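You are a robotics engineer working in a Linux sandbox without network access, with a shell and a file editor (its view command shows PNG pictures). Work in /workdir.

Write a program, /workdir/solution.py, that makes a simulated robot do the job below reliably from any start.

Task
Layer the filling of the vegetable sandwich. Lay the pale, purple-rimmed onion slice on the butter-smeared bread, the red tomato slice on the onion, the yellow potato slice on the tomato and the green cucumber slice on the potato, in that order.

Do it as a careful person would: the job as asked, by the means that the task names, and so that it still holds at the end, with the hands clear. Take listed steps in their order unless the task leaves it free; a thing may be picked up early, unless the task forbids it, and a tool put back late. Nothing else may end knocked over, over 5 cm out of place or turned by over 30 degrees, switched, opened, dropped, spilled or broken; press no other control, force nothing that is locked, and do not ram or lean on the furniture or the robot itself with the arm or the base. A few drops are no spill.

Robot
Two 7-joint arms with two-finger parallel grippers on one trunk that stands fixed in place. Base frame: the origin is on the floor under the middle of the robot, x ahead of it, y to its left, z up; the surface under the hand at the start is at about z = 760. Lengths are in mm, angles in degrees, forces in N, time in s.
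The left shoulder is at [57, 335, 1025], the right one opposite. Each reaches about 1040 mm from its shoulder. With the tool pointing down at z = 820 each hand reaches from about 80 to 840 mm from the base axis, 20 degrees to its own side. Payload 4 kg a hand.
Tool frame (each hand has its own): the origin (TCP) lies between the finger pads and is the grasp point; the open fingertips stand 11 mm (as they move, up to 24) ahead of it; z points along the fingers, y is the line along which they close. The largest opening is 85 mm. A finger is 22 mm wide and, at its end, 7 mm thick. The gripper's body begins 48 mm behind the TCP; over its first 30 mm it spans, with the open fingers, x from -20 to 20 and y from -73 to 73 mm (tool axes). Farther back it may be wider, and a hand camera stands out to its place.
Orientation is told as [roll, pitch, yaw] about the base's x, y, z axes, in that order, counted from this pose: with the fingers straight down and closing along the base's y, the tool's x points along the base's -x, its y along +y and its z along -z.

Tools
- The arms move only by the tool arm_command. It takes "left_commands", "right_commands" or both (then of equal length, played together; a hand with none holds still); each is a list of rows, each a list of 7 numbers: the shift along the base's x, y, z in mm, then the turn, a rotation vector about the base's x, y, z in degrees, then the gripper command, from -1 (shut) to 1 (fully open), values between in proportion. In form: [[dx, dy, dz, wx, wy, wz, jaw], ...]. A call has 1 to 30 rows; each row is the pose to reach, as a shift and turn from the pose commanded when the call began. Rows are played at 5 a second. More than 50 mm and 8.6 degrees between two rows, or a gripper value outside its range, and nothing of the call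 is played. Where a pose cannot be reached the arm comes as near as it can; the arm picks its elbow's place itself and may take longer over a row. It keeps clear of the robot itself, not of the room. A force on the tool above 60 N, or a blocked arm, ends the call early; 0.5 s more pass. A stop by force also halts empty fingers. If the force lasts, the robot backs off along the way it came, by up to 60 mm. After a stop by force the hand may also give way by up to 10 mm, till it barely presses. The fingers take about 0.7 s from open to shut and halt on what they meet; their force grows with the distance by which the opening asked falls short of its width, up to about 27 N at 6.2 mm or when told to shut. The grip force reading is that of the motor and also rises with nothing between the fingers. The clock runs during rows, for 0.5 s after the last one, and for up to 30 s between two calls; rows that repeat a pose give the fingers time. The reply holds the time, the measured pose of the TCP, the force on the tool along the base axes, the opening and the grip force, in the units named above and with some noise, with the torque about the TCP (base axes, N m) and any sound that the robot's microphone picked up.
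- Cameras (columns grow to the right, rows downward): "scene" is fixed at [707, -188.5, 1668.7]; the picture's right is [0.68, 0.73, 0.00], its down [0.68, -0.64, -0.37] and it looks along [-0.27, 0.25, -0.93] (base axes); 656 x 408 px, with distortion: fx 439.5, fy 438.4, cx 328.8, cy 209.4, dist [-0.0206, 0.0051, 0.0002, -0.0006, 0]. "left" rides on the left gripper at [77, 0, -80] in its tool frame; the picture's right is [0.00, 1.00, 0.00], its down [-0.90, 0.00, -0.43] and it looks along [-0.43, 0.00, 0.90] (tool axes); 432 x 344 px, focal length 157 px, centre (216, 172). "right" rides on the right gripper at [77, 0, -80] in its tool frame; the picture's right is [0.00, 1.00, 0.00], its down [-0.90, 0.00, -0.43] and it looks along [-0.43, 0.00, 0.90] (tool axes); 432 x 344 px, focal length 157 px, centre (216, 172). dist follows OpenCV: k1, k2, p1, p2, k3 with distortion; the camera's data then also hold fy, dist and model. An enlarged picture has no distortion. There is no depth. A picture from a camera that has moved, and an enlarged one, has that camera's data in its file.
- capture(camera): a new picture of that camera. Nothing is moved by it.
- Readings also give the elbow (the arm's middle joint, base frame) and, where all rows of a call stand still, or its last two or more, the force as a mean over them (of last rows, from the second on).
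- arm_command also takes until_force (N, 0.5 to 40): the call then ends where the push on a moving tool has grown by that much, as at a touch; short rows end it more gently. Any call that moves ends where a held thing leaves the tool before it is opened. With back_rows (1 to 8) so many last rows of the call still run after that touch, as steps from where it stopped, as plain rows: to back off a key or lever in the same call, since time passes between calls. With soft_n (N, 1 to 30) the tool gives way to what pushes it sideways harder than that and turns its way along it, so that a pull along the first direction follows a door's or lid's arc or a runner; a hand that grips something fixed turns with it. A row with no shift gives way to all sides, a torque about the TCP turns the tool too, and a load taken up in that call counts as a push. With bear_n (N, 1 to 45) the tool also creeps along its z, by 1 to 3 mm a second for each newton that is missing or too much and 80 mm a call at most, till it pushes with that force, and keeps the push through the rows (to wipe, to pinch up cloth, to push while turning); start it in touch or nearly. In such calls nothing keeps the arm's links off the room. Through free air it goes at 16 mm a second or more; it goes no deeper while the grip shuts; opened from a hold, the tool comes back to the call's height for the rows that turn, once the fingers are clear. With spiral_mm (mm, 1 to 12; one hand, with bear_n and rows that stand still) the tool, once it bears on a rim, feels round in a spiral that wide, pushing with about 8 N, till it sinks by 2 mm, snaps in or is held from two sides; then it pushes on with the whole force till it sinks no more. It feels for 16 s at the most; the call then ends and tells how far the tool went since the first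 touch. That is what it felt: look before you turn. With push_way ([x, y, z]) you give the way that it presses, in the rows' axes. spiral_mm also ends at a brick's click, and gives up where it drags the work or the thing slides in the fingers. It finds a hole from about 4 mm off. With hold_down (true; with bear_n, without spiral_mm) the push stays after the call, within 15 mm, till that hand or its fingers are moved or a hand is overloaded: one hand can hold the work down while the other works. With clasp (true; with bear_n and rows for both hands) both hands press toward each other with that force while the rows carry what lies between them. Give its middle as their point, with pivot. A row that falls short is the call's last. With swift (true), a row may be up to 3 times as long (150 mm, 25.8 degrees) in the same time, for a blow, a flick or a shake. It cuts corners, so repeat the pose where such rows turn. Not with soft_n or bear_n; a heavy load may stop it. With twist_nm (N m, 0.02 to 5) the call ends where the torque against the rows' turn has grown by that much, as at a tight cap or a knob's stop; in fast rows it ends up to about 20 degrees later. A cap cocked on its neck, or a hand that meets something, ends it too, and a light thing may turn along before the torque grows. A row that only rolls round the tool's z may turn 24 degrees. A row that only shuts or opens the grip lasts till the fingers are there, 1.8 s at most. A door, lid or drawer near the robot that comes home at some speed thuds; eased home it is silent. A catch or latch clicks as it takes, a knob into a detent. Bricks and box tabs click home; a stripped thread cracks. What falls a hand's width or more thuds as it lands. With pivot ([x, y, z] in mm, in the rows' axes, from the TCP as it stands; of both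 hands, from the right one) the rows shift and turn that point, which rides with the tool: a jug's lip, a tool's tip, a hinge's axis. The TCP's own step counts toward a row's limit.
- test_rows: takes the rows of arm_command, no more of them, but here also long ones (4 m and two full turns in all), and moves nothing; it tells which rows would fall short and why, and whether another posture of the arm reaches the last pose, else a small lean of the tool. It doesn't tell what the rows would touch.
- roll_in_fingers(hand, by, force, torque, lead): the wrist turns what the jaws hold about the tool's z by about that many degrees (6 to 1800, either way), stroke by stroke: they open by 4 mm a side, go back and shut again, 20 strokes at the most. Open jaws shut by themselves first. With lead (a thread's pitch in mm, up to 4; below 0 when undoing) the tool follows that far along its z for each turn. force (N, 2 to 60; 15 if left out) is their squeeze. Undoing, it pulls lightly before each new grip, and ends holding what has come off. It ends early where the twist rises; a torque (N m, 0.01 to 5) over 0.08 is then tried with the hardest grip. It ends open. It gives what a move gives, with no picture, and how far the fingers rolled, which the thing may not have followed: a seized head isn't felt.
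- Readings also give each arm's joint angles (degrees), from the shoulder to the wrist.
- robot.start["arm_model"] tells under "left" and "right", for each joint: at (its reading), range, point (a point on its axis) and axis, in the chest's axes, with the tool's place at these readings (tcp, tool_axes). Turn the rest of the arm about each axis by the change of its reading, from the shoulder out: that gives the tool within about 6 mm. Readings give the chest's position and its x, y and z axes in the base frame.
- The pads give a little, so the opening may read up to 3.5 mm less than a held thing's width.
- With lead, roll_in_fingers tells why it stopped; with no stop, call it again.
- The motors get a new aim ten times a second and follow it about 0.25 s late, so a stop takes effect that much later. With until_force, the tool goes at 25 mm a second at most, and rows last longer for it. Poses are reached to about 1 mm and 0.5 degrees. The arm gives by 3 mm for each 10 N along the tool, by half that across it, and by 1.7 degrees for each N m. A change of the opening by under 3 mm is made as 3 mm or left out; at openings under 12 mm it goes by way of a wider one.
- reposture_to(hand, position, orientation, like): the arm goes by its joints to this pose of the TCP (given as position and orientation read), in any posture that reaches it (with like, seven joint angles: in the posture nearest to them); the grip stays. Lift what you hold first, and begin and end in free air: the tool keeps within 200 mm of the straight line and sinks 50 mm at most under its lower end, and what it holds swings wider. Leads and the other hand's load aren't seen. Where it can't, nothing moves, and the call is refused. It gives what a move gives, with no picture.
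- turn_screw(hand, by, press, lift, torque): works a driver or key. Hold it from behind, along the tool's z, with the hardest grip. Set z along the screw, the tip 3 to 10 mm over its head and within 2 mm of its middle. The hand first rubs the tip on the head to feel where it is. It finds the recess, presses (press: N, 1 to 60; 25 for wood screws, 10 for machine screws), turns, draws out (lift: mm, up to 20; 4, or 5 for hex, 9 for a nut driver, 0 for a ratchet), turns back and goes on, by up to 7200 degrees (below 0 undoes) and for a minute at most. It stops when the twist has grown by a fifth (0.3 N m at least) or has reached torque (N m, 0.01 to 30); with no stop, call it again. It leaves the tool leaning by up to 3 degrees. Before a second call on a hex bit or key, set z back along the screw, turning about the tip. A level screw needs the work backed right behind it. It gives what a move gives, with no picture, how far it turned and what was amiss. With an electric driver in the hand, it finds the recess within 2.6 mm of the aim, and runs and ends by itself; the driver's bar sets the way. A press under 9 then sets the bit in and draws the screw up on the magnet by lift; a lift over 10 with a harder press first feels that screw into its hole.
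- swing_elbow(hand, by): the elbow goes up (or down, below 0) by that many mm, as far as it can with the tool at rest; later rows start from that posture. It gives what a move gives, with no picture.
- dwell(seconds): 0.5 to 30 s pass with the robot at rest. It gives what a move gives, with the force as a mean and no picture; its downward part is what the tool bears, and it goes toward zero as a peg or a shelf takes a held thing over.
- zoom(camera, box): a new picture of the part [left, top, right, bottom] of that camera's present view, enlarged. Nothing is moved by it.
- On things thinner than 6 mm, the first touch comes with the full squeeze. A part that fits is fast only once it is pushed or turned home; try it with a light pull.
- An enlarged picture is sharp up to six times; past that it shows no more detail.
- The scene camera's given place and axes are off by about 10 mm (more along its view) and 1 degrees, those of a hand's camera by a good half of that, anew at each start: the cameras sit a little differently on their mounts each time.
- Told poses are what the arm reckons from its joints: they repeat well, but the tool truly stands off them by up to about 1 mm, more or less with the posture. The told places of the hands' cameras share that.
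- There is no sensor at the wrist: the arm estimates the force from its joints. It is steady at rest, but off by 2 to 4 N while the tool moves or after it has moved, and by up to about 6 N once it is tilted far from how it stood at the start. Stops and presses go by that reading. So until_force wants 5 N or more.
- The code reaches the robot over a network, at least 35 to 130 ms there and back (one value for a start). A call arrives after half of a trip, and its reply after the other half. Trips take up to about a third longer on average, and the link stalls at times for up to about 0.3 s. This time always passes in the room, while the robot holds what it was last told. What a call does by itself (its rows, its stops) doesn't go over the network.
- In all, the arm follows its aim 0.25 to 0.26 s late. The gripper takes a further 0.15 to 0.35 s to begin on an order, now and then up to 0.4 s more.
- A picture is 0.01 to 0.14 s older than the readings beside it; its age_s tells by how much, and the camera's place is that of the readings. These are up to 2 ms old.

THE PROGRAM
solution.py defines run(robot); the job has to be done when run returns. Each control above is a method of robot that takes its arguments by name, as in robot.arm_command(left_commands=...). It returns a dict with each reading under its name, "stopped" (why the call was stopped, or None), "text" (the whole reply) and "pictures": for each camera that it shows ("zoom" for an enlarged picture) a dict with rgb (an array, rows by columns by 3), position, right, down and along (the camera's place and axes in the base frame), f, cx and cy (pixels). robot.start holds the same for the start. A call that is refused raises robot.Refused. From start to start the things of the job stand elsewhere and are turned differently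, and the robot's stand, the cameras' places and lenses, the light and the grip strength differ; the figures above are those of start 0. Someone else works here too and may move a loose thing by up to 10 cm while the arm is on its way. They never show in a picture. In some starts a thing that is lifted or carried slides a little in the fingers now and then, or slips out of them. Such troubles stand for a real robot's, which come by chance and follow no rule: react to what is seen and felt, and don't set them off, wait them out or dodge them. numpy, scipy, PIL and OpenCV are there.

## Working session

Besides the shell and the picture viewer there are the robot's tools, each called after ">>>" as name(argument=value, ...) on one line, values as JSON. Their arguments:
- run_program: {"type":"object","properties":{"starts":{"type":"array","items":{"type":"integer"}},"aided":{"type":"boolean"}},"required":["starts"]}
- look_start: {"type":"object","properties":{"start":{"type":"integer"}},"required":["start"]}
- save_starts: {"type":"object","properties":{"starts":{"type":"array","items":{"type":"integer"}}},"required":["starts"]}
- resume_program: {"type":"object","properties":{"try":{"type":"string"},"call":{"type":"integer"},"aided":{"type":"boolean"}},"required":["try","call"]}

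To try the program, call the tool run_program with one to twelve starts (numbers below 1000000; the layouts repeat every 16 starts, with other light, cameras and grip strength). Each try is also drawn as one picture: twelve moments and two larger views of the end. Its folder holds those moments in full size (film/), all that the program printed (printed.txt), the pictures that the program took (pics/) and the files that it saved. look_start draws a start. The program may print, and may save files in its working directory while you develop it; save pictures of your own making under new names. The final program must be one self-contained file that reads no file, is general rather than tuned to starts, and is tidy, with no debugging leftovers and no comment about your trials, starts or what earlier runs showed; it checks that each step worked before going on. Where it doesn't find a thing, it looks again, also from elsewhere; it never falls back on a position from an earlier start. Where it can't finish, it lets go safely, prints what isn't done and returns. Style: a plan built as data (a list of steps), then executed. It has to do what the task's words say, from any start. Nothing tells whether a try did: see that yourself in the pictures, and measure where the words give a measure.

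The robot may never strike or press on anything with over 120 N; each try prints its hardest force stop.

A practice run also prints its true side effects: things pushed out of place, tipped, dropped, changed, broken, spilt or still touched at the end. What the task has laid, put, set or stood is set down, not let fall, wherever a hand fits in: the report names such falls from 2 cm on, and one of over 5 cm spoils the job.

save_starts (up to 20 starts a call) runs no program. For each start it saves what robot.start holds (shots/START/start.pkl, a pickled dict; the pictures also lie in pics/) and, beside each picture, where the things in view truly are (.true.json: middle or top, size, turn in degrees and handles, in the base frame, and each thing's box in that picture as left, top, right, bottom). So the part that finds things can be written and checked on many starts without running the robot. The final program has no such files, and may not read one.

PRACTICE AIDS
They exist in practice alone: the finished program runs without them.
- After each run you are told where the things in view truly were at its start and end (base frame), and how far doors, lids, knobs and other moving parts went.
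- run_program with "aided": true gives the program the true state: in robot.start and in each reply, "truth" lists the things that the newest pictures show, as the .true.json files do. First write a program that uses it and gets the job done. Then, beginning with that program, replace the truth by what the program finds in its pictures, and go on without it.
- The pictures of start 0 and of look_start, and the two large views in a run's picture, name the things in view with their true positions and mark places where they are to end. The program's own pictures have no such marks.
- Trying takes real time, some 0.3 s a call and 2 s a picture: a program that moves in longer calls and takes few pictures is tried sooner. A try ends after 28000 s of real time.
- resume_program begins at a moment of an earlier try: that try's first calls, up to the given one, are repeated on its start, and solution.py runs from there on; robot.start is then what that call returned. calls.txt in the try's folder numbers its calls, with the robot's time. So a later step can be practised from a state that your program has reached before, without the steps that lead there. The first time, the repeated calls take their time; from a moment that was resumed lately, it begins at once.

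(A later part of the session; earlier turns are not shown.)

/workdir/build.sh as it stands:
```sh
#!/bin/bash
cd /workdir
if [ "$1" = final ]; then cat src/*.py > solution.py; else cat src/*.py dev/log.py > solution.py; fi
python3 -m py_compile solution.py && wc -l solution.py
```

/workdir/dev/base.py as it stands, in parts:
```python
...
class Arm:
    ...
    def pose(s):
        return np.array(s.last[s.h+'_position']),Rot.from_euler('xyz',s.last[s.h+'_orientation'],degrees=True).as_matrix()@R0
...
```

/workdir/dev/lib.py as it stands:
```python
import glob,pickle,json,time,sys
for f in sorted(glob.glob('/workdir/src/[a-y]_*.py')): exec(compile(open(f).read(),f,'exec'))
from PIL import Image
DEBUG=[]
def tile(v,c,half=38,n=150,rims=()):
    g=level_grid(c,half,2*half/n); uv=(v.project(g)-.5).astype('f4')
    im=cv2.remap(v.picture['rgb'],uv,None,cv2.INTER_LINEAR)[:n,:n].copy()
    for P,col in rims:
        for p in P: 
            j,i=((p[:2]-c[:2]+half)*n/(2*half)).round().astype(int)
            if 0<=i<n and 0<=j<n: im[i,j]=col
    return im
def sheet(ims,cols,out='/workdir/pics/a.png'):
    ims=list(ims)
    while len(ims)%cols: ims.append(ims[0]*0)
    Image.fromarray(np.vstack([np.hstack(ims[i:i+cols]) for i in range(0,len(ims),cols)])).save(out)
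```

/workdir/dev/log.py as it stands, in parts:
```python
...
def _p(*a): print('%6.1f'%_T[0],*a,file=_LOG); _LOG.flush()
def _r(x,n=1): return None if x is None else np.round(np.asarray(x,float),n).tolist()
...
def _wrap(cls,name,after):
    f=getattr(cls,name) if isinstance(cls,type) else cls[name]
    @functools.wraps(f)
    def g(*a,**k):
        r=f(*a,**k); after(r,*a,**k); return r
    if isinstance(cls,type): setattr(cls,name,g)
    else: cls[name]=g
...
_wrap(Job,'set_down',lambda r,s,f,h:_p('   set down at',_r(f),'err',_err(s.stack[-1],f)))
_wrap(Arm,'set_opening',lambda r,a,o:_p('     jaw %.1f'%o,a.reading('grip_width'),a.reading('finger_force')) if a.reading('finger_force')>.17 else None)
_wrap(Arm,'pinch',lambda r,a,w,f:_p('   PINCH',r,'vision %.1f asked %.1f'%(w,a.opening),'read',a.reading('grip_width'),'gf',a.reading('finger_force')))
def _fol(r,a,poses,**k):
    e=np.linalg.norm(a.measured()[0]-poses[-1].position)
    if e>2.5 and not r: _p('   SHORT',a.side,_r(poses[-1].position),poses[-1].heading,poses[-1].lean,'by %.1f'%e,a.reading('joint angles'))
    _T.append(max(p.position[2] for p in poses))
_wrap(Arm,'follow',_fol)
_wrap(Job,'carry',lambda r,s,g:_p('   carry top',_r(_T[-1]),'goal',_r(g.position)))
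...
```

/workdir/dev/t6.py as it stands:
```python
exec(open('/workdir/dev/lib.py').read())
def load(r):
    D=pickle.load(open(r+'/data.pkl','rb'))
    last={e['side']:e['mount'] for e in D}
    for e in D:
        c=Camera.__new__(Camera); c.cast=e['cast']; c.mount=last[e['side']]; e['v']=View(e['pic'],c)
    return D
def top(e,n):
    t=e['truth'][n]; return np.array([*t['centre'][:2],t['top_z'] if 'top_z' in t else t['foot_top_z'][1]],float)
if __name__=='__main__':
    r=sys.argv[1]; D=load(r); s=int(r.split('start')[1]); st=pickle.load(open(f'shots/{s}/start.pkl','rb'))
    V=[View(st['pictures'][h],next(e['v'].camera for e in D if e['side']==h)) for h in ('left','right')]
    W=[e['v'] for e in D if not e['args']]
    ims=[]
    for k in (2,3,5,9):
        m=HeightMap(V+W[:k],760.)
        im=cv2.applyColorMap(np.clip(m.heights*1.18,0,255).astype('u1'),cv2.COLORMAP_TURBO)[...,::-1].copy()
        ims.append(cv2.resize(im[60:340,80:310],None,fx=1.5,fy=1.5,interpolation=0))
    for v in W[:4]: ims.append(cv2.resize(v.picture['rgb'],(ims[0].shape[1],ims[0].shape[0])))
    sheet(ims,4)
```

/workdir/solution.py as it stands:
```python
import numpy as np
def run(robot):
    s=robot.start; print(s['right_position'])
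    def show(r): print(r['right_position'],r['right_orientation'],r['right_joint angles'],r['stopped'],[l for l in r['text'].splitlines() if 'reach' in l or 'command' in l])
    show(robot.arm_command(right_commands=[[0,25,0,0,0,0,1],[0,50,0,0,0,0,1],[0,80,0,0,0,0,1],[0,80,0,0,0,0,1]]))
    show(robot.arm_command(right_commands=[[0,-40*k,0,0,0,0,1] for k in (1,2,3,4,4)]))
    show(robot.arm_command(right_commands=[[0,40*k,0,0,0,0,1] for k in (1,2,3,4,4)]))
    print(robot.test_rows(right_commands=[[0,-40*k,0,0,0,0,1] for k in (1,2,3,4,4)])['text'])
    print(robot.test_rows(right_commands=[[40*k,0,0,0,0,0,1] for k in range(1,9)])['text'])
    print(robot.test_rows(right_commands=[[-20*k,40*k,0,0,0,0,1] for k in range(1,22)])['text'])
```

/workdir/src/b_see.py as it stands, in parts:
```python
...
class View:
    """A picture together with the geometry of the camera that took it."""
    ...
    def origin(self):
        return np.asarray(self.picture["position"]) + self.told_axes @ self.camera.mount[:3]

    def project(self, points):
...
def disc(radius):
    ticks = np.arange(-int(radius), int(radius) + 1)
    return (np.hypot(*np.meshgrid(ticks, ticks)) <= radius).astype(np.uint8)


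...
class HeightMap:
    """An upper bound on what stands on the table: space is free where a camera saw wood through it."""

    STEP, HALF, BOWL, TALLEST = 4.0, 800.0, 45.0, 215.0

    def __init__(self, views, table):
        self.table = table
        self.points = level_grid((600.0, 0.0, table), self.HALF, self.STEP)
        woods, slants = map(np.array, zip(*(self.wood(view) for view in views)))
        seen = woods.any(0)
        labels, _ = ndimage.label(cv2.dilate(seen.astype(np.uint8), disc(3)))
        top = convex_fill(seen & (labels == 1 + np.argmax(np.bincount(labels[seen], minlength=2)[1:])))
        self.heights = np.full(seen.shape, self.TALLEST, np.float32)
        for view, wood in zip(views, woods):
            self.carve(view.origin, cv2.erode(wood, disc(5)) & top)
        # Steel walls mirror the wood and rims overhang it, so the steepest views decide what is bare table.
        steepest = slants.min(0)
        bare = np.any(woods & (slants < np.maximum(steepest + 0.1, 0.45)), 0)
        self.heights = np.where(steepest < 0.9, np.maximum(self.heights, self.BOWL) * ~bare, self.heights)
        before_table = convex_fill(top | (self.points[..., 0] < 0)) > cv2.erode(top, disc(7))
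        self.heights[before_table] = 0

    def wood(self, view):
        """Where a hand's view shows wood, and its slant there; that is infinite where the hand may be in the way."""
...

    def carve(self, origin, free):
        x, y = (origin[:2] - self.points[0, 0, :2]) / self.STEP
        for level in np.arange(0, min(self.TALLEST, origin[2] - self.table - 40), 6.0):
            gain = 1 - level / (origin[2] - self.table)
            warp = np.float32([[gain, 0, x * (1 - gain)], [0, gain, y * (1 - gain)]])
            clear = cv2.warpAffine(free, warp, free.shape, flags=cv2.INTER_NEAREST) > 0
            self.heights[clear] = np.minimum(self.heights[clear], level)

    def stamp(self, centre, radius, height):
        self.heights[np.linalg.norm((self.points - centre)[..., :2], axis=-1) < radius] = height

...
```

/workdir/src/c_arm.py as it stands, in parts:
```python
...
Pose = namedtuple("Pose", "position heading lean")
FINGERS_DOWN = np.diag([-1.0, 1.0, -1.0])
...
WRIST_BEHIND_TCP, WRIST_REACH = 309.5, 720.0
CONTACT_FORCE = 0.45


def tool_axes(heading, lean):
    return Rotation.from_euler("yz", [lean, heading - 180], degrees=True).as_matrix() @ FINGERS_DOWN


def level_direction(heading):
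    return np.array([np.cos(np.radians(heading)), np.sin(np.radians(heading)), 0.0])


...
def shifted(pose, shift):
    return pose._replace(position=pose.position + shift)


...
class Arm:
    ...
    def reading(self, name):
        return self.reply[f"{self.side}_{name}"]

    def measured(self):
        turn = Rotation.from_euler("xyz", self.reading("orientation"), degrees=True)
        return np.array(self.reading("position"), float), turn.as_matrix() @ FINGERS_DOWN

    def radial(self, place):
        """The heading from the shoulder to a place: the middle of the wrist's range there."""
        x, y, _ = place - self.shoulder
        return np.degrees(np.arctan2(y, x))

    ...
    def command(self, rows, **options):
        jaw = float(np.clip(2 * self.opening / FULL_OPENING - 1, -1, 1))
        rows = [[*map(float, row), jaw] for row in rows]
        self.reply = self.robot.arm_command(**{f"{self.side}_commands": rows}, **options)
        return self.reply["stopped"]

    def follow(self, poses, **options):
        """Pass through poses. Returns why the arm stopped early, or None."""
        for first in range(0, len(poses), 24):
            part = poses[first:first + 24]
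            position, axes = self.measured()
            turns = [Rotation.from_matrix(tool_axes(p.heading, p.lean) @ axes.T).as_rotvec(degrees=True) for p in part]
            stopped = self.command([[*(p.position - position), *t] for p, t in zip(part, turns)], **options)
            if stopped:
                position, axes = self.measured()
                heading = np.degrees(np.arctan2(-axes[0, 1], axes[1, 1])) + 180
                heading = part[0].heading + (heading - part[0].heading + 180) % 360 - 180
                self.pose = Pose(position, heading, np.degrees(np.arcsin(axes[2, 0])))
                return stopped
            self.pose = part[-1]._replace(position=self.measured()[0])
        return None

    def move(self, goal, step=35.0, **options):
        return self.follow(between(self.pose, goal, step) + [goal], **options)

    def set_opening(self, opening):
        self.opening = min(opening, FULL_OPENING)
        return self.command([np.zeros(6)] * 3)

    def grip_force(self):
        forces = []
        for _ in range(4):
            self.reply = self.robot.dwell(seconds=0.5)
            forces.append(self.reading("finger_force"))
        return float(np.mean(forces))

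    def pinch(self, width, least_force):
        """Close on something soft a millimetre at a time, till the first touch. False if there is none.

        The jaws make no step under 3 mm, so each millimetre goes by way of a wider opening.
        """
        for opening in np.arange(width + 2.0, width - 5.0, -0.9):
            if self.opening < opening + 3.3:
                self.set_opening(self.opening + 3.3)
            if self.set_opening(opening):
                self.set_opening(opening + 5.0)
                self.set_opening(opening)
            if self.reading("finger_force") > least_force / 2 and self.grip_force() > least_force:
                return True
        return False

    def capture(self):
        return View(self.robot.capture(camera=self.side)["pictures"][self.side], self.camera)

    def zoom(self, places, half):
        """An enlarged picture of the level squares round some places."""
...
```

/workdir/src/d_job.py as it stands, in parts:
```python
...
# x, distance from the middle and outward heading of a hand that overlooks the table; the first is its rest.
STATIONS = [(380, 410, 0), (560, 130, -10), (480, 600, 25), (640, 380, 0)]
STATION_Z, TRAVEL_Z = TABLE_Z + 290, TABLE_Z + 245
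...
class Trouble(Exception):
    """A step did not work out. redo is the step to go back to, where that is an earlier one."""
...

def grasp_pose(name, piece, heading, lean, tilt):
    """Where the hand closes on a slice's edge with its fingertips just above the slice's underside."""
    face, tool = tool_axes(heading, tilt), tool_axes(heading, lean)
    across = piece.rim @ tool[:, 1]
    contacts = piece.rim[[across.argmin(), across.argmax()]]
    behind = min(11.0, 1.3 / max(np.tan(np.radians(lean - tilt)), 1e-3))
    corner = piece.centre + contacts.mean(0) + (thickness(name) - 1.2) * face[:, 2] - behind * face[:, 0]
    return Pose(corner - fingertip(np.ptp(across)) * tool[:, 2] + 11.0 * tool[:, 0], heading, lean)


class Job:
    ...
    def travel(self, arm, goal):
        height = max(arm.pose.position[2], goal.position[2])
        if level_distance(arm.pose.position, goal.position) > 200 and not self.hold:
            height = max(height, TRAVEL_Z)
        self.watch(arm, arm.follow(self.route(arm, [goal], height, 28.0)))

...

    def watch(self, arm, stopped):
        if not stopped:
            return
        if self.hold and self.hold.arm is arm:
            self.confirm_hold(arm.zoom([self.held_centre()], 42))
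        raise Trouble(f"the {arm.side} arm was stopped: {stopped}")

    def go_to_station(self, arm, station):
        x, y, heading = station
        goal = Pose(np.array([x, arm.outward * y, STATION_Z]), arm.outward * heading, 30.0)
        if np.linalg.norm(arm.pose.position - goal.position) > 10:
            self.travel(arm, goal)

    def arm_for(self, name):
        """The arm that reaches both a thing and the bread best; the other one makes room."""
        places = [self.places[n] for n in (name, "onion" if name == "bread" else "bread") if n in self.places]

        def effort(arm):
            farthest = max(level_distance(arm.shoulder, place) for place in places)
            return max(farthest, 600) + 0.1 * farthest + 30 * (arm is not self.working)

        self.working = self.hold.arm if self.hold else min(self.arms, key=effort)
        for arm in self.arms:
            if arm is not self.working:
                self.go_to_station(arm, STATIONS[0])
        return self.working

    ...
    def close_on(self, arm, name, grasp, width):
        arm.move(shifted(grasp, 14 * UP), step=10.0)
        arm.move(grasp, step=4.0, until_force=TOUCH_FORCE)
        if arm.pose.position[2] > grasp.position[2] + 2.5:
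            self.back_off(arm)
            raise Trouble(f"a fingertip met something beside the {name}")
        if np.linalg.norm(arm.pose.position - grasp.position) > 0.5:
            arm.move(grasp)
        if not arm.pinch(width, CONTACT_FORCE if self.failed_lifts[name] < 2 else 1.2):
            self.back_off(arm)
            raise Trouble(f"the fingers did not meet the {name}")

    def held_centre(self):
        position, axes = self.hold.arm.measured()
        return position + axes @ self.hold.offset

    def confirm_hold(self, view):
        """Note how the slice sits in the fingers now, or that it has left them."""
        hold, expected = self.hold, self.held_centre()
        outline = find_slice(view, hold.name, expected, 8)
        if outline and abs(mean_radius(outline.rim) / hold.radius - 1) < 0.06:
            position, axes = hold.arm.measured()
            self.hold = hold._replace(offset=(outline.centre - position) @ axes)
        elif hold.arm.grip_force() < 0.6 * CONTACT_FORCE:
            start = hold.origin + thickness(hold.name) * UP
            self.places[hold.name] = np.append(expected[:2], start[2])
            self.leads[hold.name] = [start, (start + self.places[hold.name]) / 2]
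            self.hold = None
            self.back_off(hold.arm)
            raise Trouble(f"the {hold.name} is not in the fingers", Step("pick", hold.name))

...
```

View /workdir/pics/a.png

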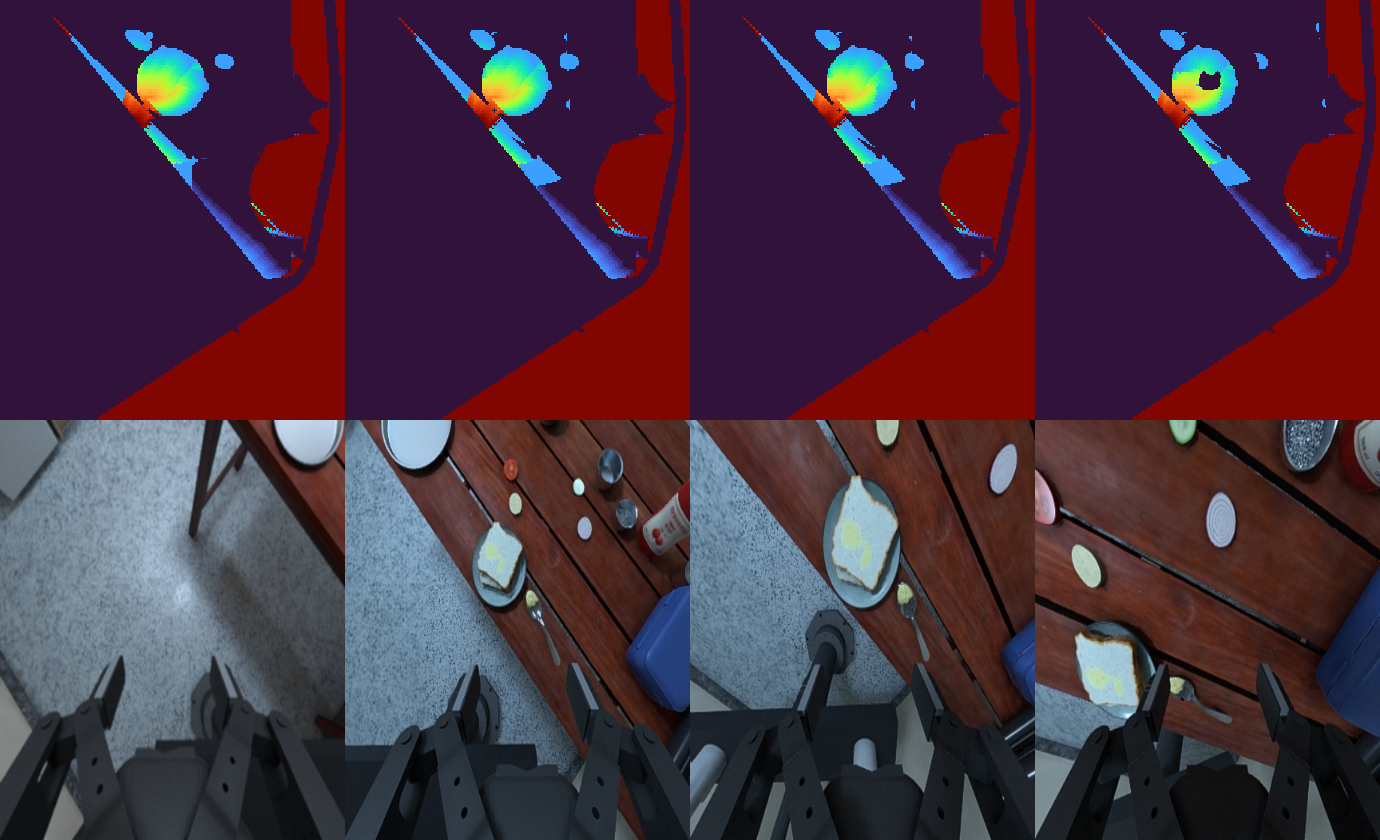

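```bash
cd /workdir && python3 - <<'EOF'
import re
p='src/c_arm.py'; s=open(p).read()
a=s.index('    def follow(self'); b=s.index('    def move(self')
s=s[:a]+'''    def note_pose(self, meant):
        """Take over the measured pose, with its heading wound as the meant one is. True if it is that pose."""
        position, axes = self.measured()
        heading = np.degrees(np.arctan2(-axes[0, 1], axes[1, 1])) + 180
        heading = meant.heading + (heading - meant.heading + 180) % 360 - 180
        self.pose = Pose(position, heading, np.degrees(np.arcsin(axes[2, 0])))
        askew = np.linalg.norm(turn_between(axes, tool_axes(meant.heading, meant.lean)))
        if askew < 3:
            self.pose = meant._replace(position=position)
        return askew < 3 and np.linalg.norm(position - meant.position) < 8

    def rows_to(self, poses):
        position, axes = self.measured()
        rows = np.array([[*(p.position - position), *turn_between(axes, tool_axes(p.heading, p.lean))] for p in poses])
        lead_in = int(max(np.linalg.norm(rows[0, :3]) / 48, np.linalg.norm(rows[0, 3:]) / 8.4))
        return [rows[0] * k / (lead_in + 1) for k in range(1, lead_in + 1)] + list(rows)

    def follow(self, poses, **options):
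        """Pass through poses. Returns why the arm did not get to the last one, or None."""
        for first in range(0, len(poses), 20):
            part = poses[first:first + 20]
            stopped = self.command(self.rows_to(part), **options)
            if not self.note_pose(part[0 if stopped else -1]) or stopped:
                return stopped or OUT_OF_REACH
        return None

    def reposture(self, pose):
        """Go to a pose in free air by the joints, into the posture with the elbow above and the wrist unwound."""
        turn = Rotation.from_matrix(tool_axes(pose.heading, pose.lean) @ FINGERS_DOWN)
        self.reply = self.robot.reposture_to(
            hand=self.side, position=pose.position.tolist(), orientation=turn.as_euler("xyz", degrees=True).tolist(),
            like=[float(-self.outward * self.radial(pose.position)), 20.0, 0.0, 85.0, 0.0, 60.0, 0.0])
        self.note_pose(pose)

'''+s[b:]
a=s.index('    def grip_force(self'); b=s.index('    def capture(self')
s=s[:a]+'''    def grip_force(self):
        """The mean of several readings; more of them where the first ones hint at a touch."""
        forces = [self.reading("finger_force")]
        while len(forces) < (10 if np.mean(forces) > CONTACT_FORCE / 2 else 3):
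            self.reply = self.robot.dwell(seconds=0.5)
            forces.append(self.reading("finger_force"))
        return float(np.mean(forces))

    def pinch(self, width, least_force):
        """Close on something soft by half a millimetre at a time, till the first touch. False if there is none.

        The jaws make no step under 3 mm, so each step goes by way of a wider opening.
        """
        for opening in np.arange(width + 3.0, width - 5.0, -0.5):
            if self.opening < opening + 3.3:
                self.set_opening(self.opening + 3.1)
            self.set_opening(opening)
            if self.grip_force() > least_force:
                return True
        return False

'''+s[b:]
s=s.replace('CONTACT_FORCE = 0.45\n','CONTACT_FORCE = 0.28\nOUT_OF_REACH = "the pose is out of its reach"\n')
s=s.replace('''def level_direction(''','''def turn_between(axes, goal):
    return Rotation.from_matrix(goal @ axes.T).as_rotvec(degrees=True)


def level_direction(''',1)
open(p,'w').write(s)

p='src/d_job.py'; s=open(p).read()
s=s.replace('STATIONS = [(380, 410, 0), (560, 130, -10), (480, 600, 25), (640, 380, 0)]','STATIONS = [(520, 480, 10), (600, 130, -10), (440, 680, 35), (680, 380, 0)]')
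a=s.index('    def watch(self'); b=s.index('    def arm_for(self')
s=s[:a]+'''    def watch(self, arm, stopped):
        if not stopped:
            return
        if self.hold and self.hold.arm is arm:
            self.confirm_hold(arm.zoom([self.held_centre()], 42))
        elif stopped == OUT_OF_REACH:
            arm.move(shifted(arm.pose, max(STATION_Z - arm.pose.position[2], 0.0) * UP))
            arm.reposture(station_pose(arm, STATIONS[0]))
        raise Trouble(f"the {arm.side} arm was stopped: {stopped}")

    def go_to_station(self, arm, station):
        goal = station_pose(arm, station)
        if np.linalg.norm(arm.pose.position - goal.position) > 10:
            self.travel(arm, goal)

'''+s[b:]
s=s.replace('''def grasp_pose(''','''def station_pose(arm, station):
    x, y, heading = station
    return Pose(np.array([x, arm.outward * y, STATION_Z]), arm.outward * heading, 18.0)


def grasp_pose(''',1)
s=s.replace('CONTACT_FORCE if self.failed_lifts[name] < 2 else 1.2','CONTACT_FORCE + 0.15 * min(self.failed_lifts[name], 3)')
s=s.replace('hold.arm.grip_force() < 0.6 * CONTACT_FORCE','hold.arm.grip_force() < 0.7 * CONTACT_FORCE')
open(p,'w').write(s)

p='src/b_see.py'; s=open(p).read()
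s=s.replace('''        seen = woods.any(0)
        labels, _ = ndimage.label(cv2.dilate(seen.astype(np.uint8), disc(3)))
''','''        seen = cv2.morphologyEx(woods.max(0), cv2.MORPH_OPEN, disc(9)) > 0
        labels, _ = ndimage.label(cv2.dilate(seen.astype(np.uint8), disc(9)))
''')
open(p,'w').write(s)

p='dev/log.py'; s=open(p).read()
a=s.index('def _fol('); b=s.index("_wrap(Arm,'follow'")
s=s[:a]+'''def _fol(r,a,poses,**k):
    q=a.reading('joint angles')
    if r==OUT_OF_REACH or q[1]<4 or max(abs(q[0]),abs(q[2]),abs(q[4]))>120 or abs(q[6])>165: _p('   JOINTS',r,a.side,_r(poses[-1].position),_r(poses[-1][1:]),'by %.1f'%np.linalg.norm(a.measured()[0]-poses[-1].position),_r(q,0))
    _T.append(max(p.position[2] for p in poses))
'''+s[b:]
s=s.replace("_wrap(Arm,'set_opening',lambda r,a,o:_p('     jaw %.1f'%o,a.reading('grip_width'),a.reading('finger_force')) if a.reading('finger_force')>.17 else None)","_wrap(Arm,'grip_force',lambda r,a:_p('     jaw %.1f'%a.opening,a.reading('grip_width'),'%.2f'%r) if r>.13 else None)")
open(p,'w').write(s)
EOF
./build.sh && python3 dev/t6.py runs/010_start7
```

```text
1107 solution.py
```

View /workdir/pics/a.png

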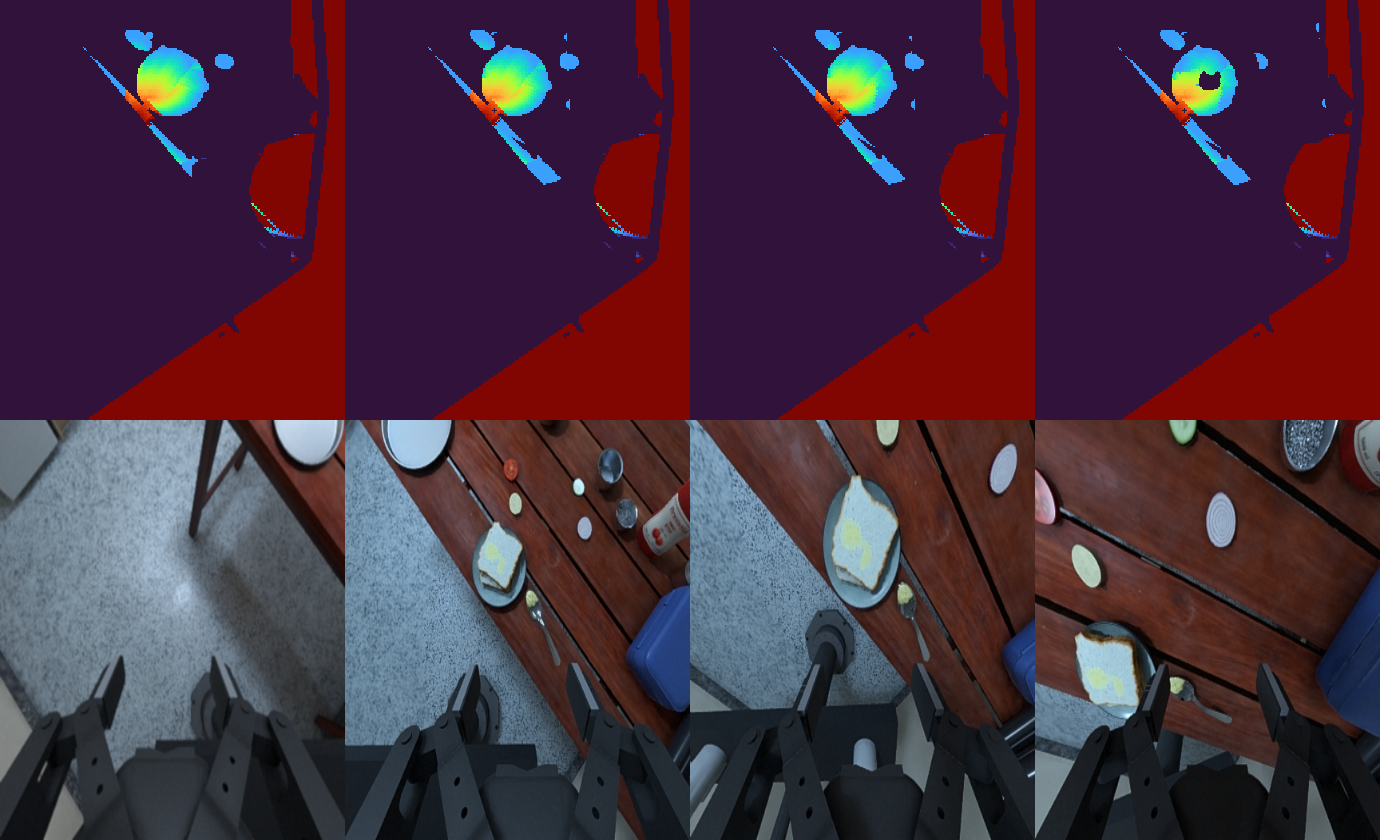

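```bash
cd /workdir && cat > dev/t8.py <<'EOF'
__name__='x'; exec(open('/workdir/dev/t6.py').read())
r=sys.argv[1]; D=load(r); s=int(r.split('start')[1]); st=pickle.load(open(f'shots/{s}/start.pkl','rb'))
V=[View(st['pictures'][h],next(e['v'].camera for e in D if e['side']==h)) for h in ('left','right')]
W=[e['v'] for e in D if not e['args']]
m=HeightMap(V+W[:3],760.); ims=[]
for v in V+W[:3]:
    uv=(v.project(m.points)-.5).astype('f4'); im=cv2.remap(v.picture['rgb'],uv,None,cv2.INTER_LINEAR)
    w=m.wood(v)[0]; e=(w-cv2.erode(w,np.ones((3,3),'u1')))>0; im[e]=(0,255,0); ims.append(im)
ims.append(cv2.applyColorMap(np.clip(m.heights*1.18,0,255).astype('u1'),cv2.COLORMAP_TURBO)[...,::-1].copy())
sheet(ims,3)
EOF
python3 dev/t8.py runs/010_start7
```

```text
(no output)
```

View /workdir/pics/a.png

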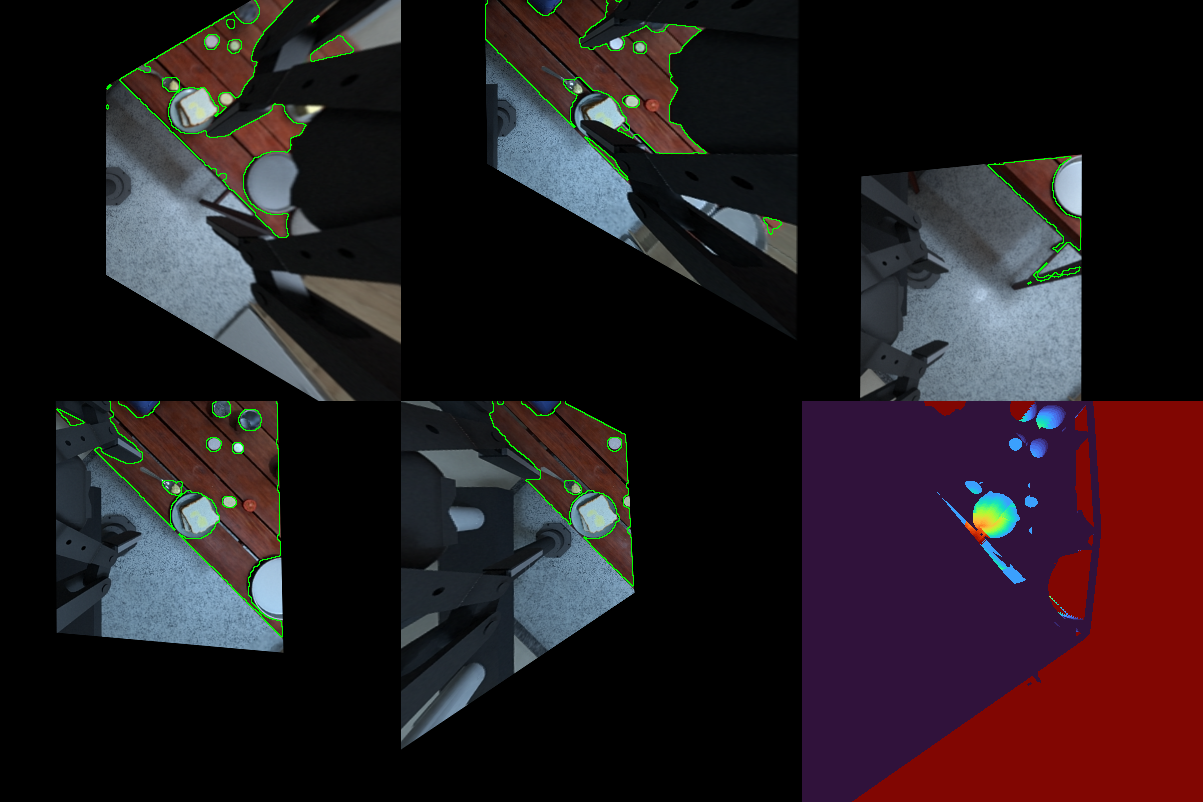

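```bash
cd /workdir && python3 - <<'EOF'
p='src/b_see.py'; s=open(p).read()
s=s.replace('''        seen = cv2.morphologyEx(woods.max(0), cv2.MORPH_OPEN, disc(9)) > 0
        labels, _ = ndimage.label(cv2.dilate(seen.astype(np.uint8), disc(9)))
''','''        # The table's apron and legs are wooden too; they drop out of what is wood both at and under its top.
        seen = np.max([wood & self.at_level(view.origin, wood, -self.APRON) for view, wood in zip(views, woods)], 0)
        seen = cv2.morphologyEx(seen, cv2.MORPH_OPEN, disc(5)) > 0
        labels, _ = ndimage.label(cv2.dilate(seen.astype(np.uint8), disc(12)))
''')
s=s.replace('STEP, HALF, BOWL, TALLEST = 4.0, 800.0, 45.0, 215.0','STEP, HALF, APRON, BOWL, TALLEST = 4.0, 800.0, 70.0, 45.0, 215.0')
a=s.index('    def carve(self'); b=s.index('    def stamp(self')
s=s[:a]+'''    def at_level(self, origin, mask, level):
        """Where the lines of sight to a mask on the table cross another level."""
        x, y = (origin[:2] - self.points[0, 0, :2]) / self.STEP
        gain = 1 - level / (origin[2] - self.table)
        warp = np.float32([[gain, 0, x * (1 - gain)], [0, gain, y * (1 - gain)]])
        return cv2.warpAffine(mask, warp, mask.shape, flags=cv2.INTER_NEAREST)

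    def carve(self, origin, free):
        for level in np.arange(0, min(self.TALLEST, origin[2] - self.table - 40), 6.0):
            clear = self.at_level(origin, free, level) > 0
            self.heights[clear] = np.minimum(self.heights[clear], level)

'''+s[b:]
open(p,'w').write(s)
EOF
./build.sh && python3 dev/t8.py runs/010_start7 && cp pics/a.png pics/b.png
```

```text
1113 solution.py
```

>>> run_program(starts=[7,13,0,4,9,11], aided=true)

```text
start 7: the program ran to its end; ended at 369 s after 263 calls; force stops 0; side effects: none; picture: runs/015_start7/film.png
truly, at the start (base frame, mm): onion slice middle [652.0, -626.0, 764.0], turned -59.0 degrees; butter-smeared bread slice middle [586.0, -349.0, 786.0]; tomato slice middle [794.0, -383.0, 764.0], turned -36.0 degrees; boiled potato slice middle [712.0, -398.0, 764.0], turned 138.0 degrees; cucumber slice middle [749.0, -611.0, 763.0], turned -173.0 degrees; steel butter spoon middle [440.0, -483.0, 766.0], turned 32.0 degrees; bread slice middle [573.0, -344.0, 773.0]; speckled side plate middle [570.0, -344.0, 769.0], turned -135.0 degrees; lunch box lid middle [394.0, -850.0, 827.0], turned to -0.0 degrees (shut 0.0, open 105.0); lunch box middle [396.0, -848.0, 782.0], turned -47.0 degrees; tomato ketchup bottle flip lid middle [619.0, -830.0, 960.0], turned to -0.0 degrees (shut 0.0, open 150.0)
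truly, at the end (base frame, mm): onion slice middle [586.0, -348.0, 795.0], turned -54.0 degrees; butter-smeared bread slice middle [586.0, -349.0, 785.0]; tomato slice middle [587.0, -349.0, 803.0], turned -64.0 degrees; boiled potato slice middle [586.0, -348.0, 812.0], turned 162.0 degrees; cucumber slice middle [587.0, -348.0, 819.0], turned -162.0 degrees; steel butter spoon middle [440.0, -483.0, 766.0], turned 32.0 degrees; bread slice middle [573.0, -344.0, 773.0]; speckled side plate middle [570.0, -344.0, 769.0], turned -135.0 degrees; tomato ketchup bottle flip lid middle [619.0, -830.0, 960.0], turned to -0.0 degrees (shut 0.0, open 150.0); tiny steel salt bowl middle [670.0, -747.0, 774.0], turned -135.0 degrees; tomato ketchup bottle middle [619.0, -831.0, 858.0], turned -143.0 degrees; small steel dip bowl middle [769.0, -698.0, 778.0], turned -135.0 degrees
truly, parts that move: lunch box lid turns from 0 (shut) to 105 (open) degrees: -0 at the start, -0 to -0 on the way, -0 at the end; tomato ketchup bottle flip lid turns from 0 (shut) to 150 (open) degrees: -0 at the start, -0 to -0 on the way, -0 at the end; dial turns from 0 (shut) to 355 (open) degrees: 0 at the start, 0 to 0 on the way, 0 at the end
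Done: onion, tomato, potato and cucumber lie on the buttered bread in that order.

start 13: the program ran to its end; ended at 264 s after 164 calls; force stops 0; side effects: none; picture: runs/015_start13/film.png
truly, at the start (base frame, mm): onion slice middle [742.0, -416.0, 764.0], turned -125.0 degrees; butter-smeared bread slice middle [512.0, -83.0, 786.0]; tomato slice middle [801.0, -55.0, 764.0], turned 154.0 degrees; boiled potato slice middle [705.0, 167.0, 764.0], turned -124.0 degrees; cucumber slice middle [656.0, 6.0, 763.0], turned -93.0 degrees; steel butter spoon middle [503.0, -281.0, 766.0], turned 77.0 degrees; steel plate of salad slices middle [540.0, 355.0, 769.0], turned -90.0 degrees; bread slice middle [498.0, -88.0, 773.0]; speckled side plate middle [496.0, -91.0, 769.0], turned -90.0 degrees; block of soft butter middle [835.0, 211.0, 777.0]; steel butter dish middle [835.0, 210.0, 767.0], turned -90.0 degrees; tomato ketchup bottle flip lid middle [875.0, -400.0, 960.0], turned to -0.0 degrees (shut 0.0, open 150.0); steel bowl of green chutney middle [878.0, 50.0, 782.0], turned -90.0 degrees
truly, at the end (base frame, mm): onion slice middle [506.0, -80.0, 796.0], turned 162.0 degrees; butter-smeared bread slice middle [512.0, -83.0, 786.0]; tomato slice middle [801.0, -55.0, 764.0], turned 154.0 degrees; boiled potato slice middle [705.0, 167.0, 764.0], turned -124.0 degrees; cucumber slice middle [656.0, 6.0, 763.0], turned -93.0 degrees; steel plate of salad slices middle [540.0, 355.0, 769.0], turned -90.0 degrees; steel plate of onion and potato middle [540.0, 610.0, 769.0], turned -90.0 degrees; lunch box lid middle [730.0, -573.0, 827.0], turned to -0.0 degrees (shut 0.0, open 105.0); steel butter spoon middle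 [503.0, -281.0, 766.0], turned 77.0 degrees; lunch box middle [730.0, -570.0, 782.0], turned -2.0 degrees; tomato ketchup bottle flip lid middle [875.0, -400.0, 960.0], turned to -0.0 degrees (shut 0.0, open 150.0); bread slice middle [812.0, 418.0, 786.0]; bread slice middle [809.0, 420.0, 773.0]; plate of spare bread middle [810.0, 420.0, 769.0], turned -50.0 degrees; tomato ketchup bottle middle [875.0, -400.0, 858.0], turned -98.0 degrees; sandwich press lid middle [607.0, -845.0, 853.0], turned to -0.0 degrees (shut 0.0, open 100.0)
truly, parts that move: tomato ketchup bottle flip lid turns from 0 (shut) to 150 (open) degrees: -0 at the start, -0 to -0 on the way, -0 at the end; lunch box lid turns from 0 (shut) to 105 (open) degrees: -0 at the start, -0 to -0 on the way, -0 at the end; sandwich press lid turns from 0 (shut) to 100 (open) degrees: -0 at the start, -0 to -0 on the way, -0 at the end; sandwich press switch turns from -7 (shut) to 7 (open) degrees: -7 at the start, -7 to -7 on the way, -7 at the end; dial turns from 0 (shut) to 355 (open) degrees: 0 at the start, 0 to 0 on the way, 0 at the end
pick onion: the right arm was stopped: the pose is out of its reach
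pick onion: the right arm was stopped: the pose is out of its reach
pick tomato: the tomato is not where it was expected
pick tomato: the views of the tomato do not agree
pick tomato: the tomato does not show from enough sides
pick tomato: the views of the tomato do not agree
pick tomato: the tomato does not show from enough sides
pick tomato: the tomato does not show from enough sides
pick tomato: the tomato does not show from enough sides
Not done: the tomato is not laid, the potato is not laid, the cucumber is not laid

start 0: the program ran to its end; ended at 397 s after 285 calls; force stops 0; side effects: none; picture: runs/015_start0/film.png
truly, at the start (base frame, mm): onion slice middle [714.0, 34.0, 764.0], turned -94.0 degrees; butter-smeared bread slice middle [462.0, -33.0, 786.0]; tomato slice middle [595.0, 128.0, 764.0], turned -18.0 degrees; boiled potato slice middle [424.0, 117.0, 764.0], turned -96.0 degrees; cucumber slice middle [796.0, -19.0, 763.0], turned 112.0 degrees; steel butter spoon middle [453.0, -231.0, 766.0], turned 77.0 degrees; bread slice middle [448.0, -38.0, 773.0]; steel plate of salad slices middle [490.0, 405.0, 769.0], turned -90.0 degrees; speckled side plate middle [446.0, -41.0, 769.0], turned -90.0 degrees; tomato ketchup bottle flip lid middle [825.0, -350.0, 960.0], turned to -0.0 degrees (shut 0.0, open 150.0); tomato ketchup bottle middle [825.0, -350.0, 858.0], turned -98.0 degrees; tiny steel salt bowl middle [802.0, -255.0, 774.0], turned -90.0 degrees; lunch box lid middle [680.0, -523.0, 827.0], turned to -0.0 degrees (shut 0.0, open 105.0); block of soft butter middle [785.0, 261.0, 777.0]; steel butter dish middle [785.0, 260.0, 767.0], turned -90.0 degrees; small steel dip bowl middle [838.0,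 -150.0, 778.0], turned -90.0 degrees
truly, at the end (base frame, mm): onion slice middle [460.0, -32.0, 795.0], turned -62.0 degrees; butter-smeared bread slice middle [462.0, -33.0, 786.0]; tomato slice middle [462.0, -33.0, 803.0], turned -49.0 degrees; boiled potato slice middle [464.0, -32.0, 811.0], turned -97.0 degrees; cucumber slice middle [465.0, -32.0, 819.0], turned 97.0 degrees; lunch box lid middle [680.0, -523.0, 827.0], turned to -0.0 degrees (shut 0.0, open 105.0); steel plate of salad slices middle [490.0, 405.0, 769.0], turned -90.0 degrees; lunch box middle [680.0, -520.0, 782.0], turned -2.0 degrees; steel plate of onion and potato middle [490.0, 660.0, 769.0], turned -90.0 degrees; bread slice middle [762.0, 468.0, 786.0]; bread slice middle [759.0, 470.0, 773.0]; plate of spare bread middle [760.0, 470.0, 769.0], turned -50.0 degrees; sandwich press lid middle [557.0, -795.0, 853.0], turned to -0.0 degrees (shut 0.0, open 100.0); tomato ketchup bottle middle [825.0, -350.0, 858.0], turned -98.0 degrees; steel butter spoon middle [453.0, -231.0, 766.0], turned 77.0 degrees; dial middle [840.0, -480.0, 808.0], turned to 0.0 degrees (shut 0.0, open 355.0)
truly, parts that move: tomato ketchup bottle flip lid turns from 0 (shut) to 150 (open) degrees: -0 at the start, -0 to -0 on the way, -0 at the end; lunch box lid turns from 0 (shut) to 105 (open) degrees: -0 at the start, -0 to -0 on the way, -0 at the end; sandwich press lid turns from 0 (shut) to 100 (open) degrees: -0 at the start, -0 to -0 on the way, -0 at the end; dial turns from 0 (shut) to 355 (open) degrees: 0 at the start, 0 to 0 on the way, 0 at the end
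Done: onion, tomato, potato and cucumber lie on the buttered bread in that order.

start 4: the program ran to its end; ended at 122 s after 42 calls; force stops 0; side effects: none; picture: runs/015_start4/film.png
truly, at the start (base frame, mm): onion slice middle [688.0, -210.0, 764.0], turned -137.0 degrees; butter-smeared bread slice middle [462.0, -33.0, 786.0]; tomato slice middle [692.0, 32.0, 764.0], turned -23.0 degrees; boiled potato slice middle [454.0, 85.0, 764.0], turned -177.0 degrees; cucumber slice middle [529.0, 153.0, 763.0], turned 153.0 degrees; bread slice middle [448.0, -38.0, 773.0]; steel plate of salad slices middle [490.0, 405.0, 769.0], turned -90.0 degrees; speckled side plate middle [446.0, -40.0, 769.0], turned -90.0 degrees; block of soft butter middle [785.0, 261.0, 777.0]; steel butter dish middle [785.0, 260.0, 767.0], turned -90.0 degrees; steel bowl of green chutney middle [828.0, 100.0, 782.0], turned -90.0 degrees; sandwich press lid middle [557.0, -795.0, 853.0], turned to -0.0 degrees (shut 0.0, open 100.0); sandwich press middle [534.0, -795.0, 794.0], turned 90.0 degrees; bread slice middle [762.0, 468.0, 786.0]; lunch box lid middle [680.0, -523.0, 827.0], turned to -0.0 degrees (shut 0.0, open 105.0); bread slice middle [759.0, 470.0, 773.0]
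truly, at the end (base frame, mm): onion slice middle [688.0, -210.0, 764.0], turned -137.0 degrees; butter-smeared bread slice middle [462.0, -33.0, 786.0]; tomato slice middle [692.0, 32.0, 764.0], turned -23.0 degrees; boiled potato slice middle [454.0, 85.0, 764.0], turned -177.0 degrees; cucumber slice middle [529.0, 153.0, 763.0], turned 153.0 degrees; lunch box lid middle [680.0, -523.0, 827.0], turned to -0.0 degrees (shut 0.0, open 105.0); steel plate of salad slices middle [490.0, 405.0, 769.0], turned -90.0 degrees; lunch box middle [680.0, -520.0, 782.0], turned -2.0 degrees; steel plate of onion and potato middle [490.0, 660.0, 769.0], turned -90.0 degrees; bread slice middle [762.0, 468.0, 786.0]; bread slice middle [759.0, 470.0, 773.0]; plate of spare bread middle [760.0, 470.0, 769.0], turned -50.0 degrees; sandwich press lid middle [557.0, -795.0, 853.0], turned to -0.0 degrees (shut 0.0, open 100.0); tomato ketchup bottle middle [825.0, -350.0, 858.0], turned -98.0 degrees; steel butter spoon middle [453.0, -231.0, 766.0], turned 77.0 degrees; dial middle [840.0, -480.0, 808.0], turned to 0.0 degrees (shut 0.0, open 355.0)
truly, parts that move: sandwich press lid turns from 0 (shut) to 100 (open) degrees: -0 at the start, -0 to -0 on the way, -0 at the end; lunch box lid turns from 0 (shut) to 105 (open) degrees: -0 at the start, -0 to -0 on the way, -0 at the end; dial turns from 0 (shut) to 355 (open) degrees: 0 at the start, 0 to 0 on the way, 0 at the end; tomato ketchup bottle flip lid turns from 0 (shut) to 150 (open) degrees: -0 at the start, -0 to -0 on the way, -0 at the end
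check bread: the bread is not where it was expected
check bread: the bread is not where it was expected
check bread: the bread is not where it was expected
check bread: the bread is not where it was expected
check bread: the bread is not where it was expected
check bread: the bread is not where it was expected
check bread: the bread is not where it was expected
Not done: the onion is not laid, the tomato is not laid, the potato is not laid, the cucumber is not laid

start 9: the program ran to its end; ended at 436 s after 314 calls; force stops 0; side effects: none; picture: runs/015_start9/film.png
truly, at the start (base frame, mm): onion slice middle [708.0, -264.0, 764.0], turned -35.0 degrees; butter-smeared bread slice middle [462.0, -33.0, 786.0]; tomato slice middle [615.0, 226.0, 764.0], turned 21.0 degrees; boiled potato slice middle [602.0, 80.0, 764.0], turned -98.0 degrees; cucumber slice middle [682.0, 125.0, 763.0], turned 102.0 degrees; steel butter spoon middle [453.0, -231.0, 766.0], turned 77.0 degrees; bread slice middle [448.0, -38.0, 773.0]; speckled side plate middle [446.0, -41.0, 769.0], turned -90.0 degrees; steel plate of salad slices middle [490.0, 405.0, 769.0], turned -90.0 degrees; tomato ketchup bottle flip lid middle [825.0, -350.0, 960.0], turned to -0.0 degrees (shut 0.0, open 150.0); block of soft butter middle [785.0, 261.0, 777.0]; steel butter dish middle [785.0, 260.0, 767.0], turned -90.0 degrees; tomato ketchup bottle middle [825.0, -350.0, 858.0], turned -98.0 degrees; lunch box lid middle [680.0, -523.0, 827.0], turned to -0.0 degrees (shut 0.0, open 105.0); tiny steel salt bowl middle [802.0, -255.0, 774.0], turned -90.0 degrees; steel bowl of green chutney middle [828.0, 100.0, 782.0], turned -90.0 degrees
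truly, at the end (base frame, mm): onion slice middle [459.0, -33.0, 795.0], turned -34.0 degrees; butter-smeared bread slice middle [462.0, -33.0, 785.0]; tomato slice middle [460.0, -32.0, 803.0], turned 60.0 degrees; boiled potato slice middle [461.0, -33.0, 812.0], turned -96.0 degrees; cucumber slice middle [462.0, -34.0, 819.0], turned 119.0 degrees; lunch box lid middle [680.0, -523.0, 827.0], turned to -0.0 degrees (shut 0.0, open 105.0); steel plate of salad slices middle [490.0, 405.0, 769.0], turned -90.0 degrees; lunch box middle [680.0, -520.0, 782.0], turned -2.0 degrees; steel plate of onion and potato middle [490.0, 660.0, 769.0], turned -90.0 degrees; tomato ketchup bottle flip lid middle [825.0, -350.0, 960.0], turned to -0.0 degrees (shut 0.0, open 150.0); bread slice middle [762.0, 468.0, 786.0]; bread slice middle [759.0, 470.0, 773.0]; plate of spare bread middle [760.0, 470.0, 769.0], turned -50.0 degrees; sandwich press lid middle [557.0, -795.0, 853.0], turned to -0.0 degrees (shut 0.0, open 100.0); tomato ketchup bottle middle [825.0, -350.0, 858.0], turned -98.0 degrees; steel butter spoon middle [453.0, -231.0, 766.0], turned 77.0 degrees
truly, parts that move: tomato ketchup bottle flip lid turns from 0 (shut) to 150 (open) degrees: -0 at the start, -0 to -0 on the way, -0 at the end; lunch box lid turns from 0 (shut) to 105 (open) degrees: -0 at the start, -0 to -0 on the way, -0 at the end; sandwich press lid turns from 0 (shut) to 100 (open) degrees: -0 at the start, -0 to -0 on the way, -0 at the end; dial turns from 0 (shut) to 355 (open) degrees: 0 at the start, 0 to 0 on the way, 0 at the end
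Done: onion, tomato, potato and cucumber lie on the buttered bread in that order.

start 11: the program ran to its end; ended at 445 s after 304 calls; force stops 0; side effects: none; picture: runs/015_start11/film.png
truly, at the start (base frame, mm): onion slice middle [665.0, -295.0, 764.0], turned 111.0 degrees; butter-smeared bread slice middle [462.0, -83.0, 786.0]; tomato slice middle [580.0, 42.0, 764.0], turned -21.0 degrees; boiled potato slice middle [597.0, -58.0, 764.0], turned -27.0 degrees; cucumber slice middle [762.0, -196.0, 763.0], turned 22.0 degrees; steel butter spoon middle [453.0, -281.0, 766.0], turned 77.0 degrees; tomato ketchup bottle flip lid middle [825.0, -400.0, 960.0], turned to -0.0 degrees (shut 0.0, open 150.0); lunch box lid middle [680.0, -573.0, 827.0], turned to -0.0 degrees (shut 0.0, open 105.0); bread slice middle [448.0, -88.0, 773.0]; speckled side plate middle [446.0, -91.0, 769.0], turned -90.0 degrees; tomato ketchup bottle middle [825.0, -400.0, 858.0], turned -98.0 degrees; lunch box middle [680.0, -570.0, 782.0], turned -2.0 degrees; tiny steel salt bowl middle [802.0, -305.0, 774.0], turned -90.0 degrees; steel plate of salad slices middle [490.0, 355.0, 769.0], turned -90.0 degrees; dial middle [840.0, -530.0, 808.0], turned to 0.0 degrees (shut 0.0, open 355.0); small steel dip bowl middle [838.0, -200.0, 778.0], turned -90.0 degrees
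truly, at the end (base frame, mm): onion slice middle [461.0, -81.0, 795.0], turned 160.0 degrees; butter-smeared bread slice middle [462.0, -83.0, 786.0]; tomato slice middle [462.0, -84.0, 803.0], turned -98.0 degrees; boiled potato slice middle [462.0, -83.0, 812.0], turned -23.0 degrees; cucumber slice middle [462.0, -83.0, 819.0], turned 34.0 degrees; lunch box lid middle [680.0, -573.0, 827.0], turned to -0.0 degrees (shut 0.0, open 105.0); steel plate of salad slices middle [490.0, 355.0, 769.0], turned -90.0 degrees; steel plate of onion and potato middle [490.0, 610.0, 769.0], turned -90.0 degrees; tomato ketchup bottle flip lid middle [825.0, -400.0, 960.0], turned to -0.0 degrees (shut 0.0, open 150.0); lunch box middle [680.0, -570.0, 782.0], turned -2.0 degrees; steel butter spoon middle [453.0, -281.0, 766.0], turned 77.0 degrees; bread slice middle [762.0, 418.0, 786.0]; bread slice middle [759.0, 420.0, 773.0]; tomato ketchup bottle middle [825.0, -400.0, 858.0], turned -98.0 degrees; plate of spare bread middle [760.0, 420.0, 769.0], turned -50.0 degrees; sandwich press switch middle [671.0, -735.0, 788.0], turned to -7.0 degrees (shut -7.0, open 7.0)
truly, parts that move: tomato ketchup bottle flip lid turns from 0 (shut) to 150 (open) degrees: -0 at the start, -0 to -0 on the way, -0 at the end; lunch box lid turns from 0 (shut) to 105 (open) degrees: -0 at the start, -0 to -0 on the way, -0 at the end; dial turns from 0 (shut) to 355 (open) degrees: 0 at the start, 0 to 0 on the way, 0 at the end; sandwich press switch turns from -7 (shut) to 7 (open) degrees: -7 at the start, -7 to -7 on the way, -7 at the end; sandwich press lid turns from 0 (shut) to 100 (open) degrees: -0 at the start, -0 to -0 on the way, -0 at the end
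Done: onion, tomato, potato and cucumber lie on the buttered bread in that order.
```

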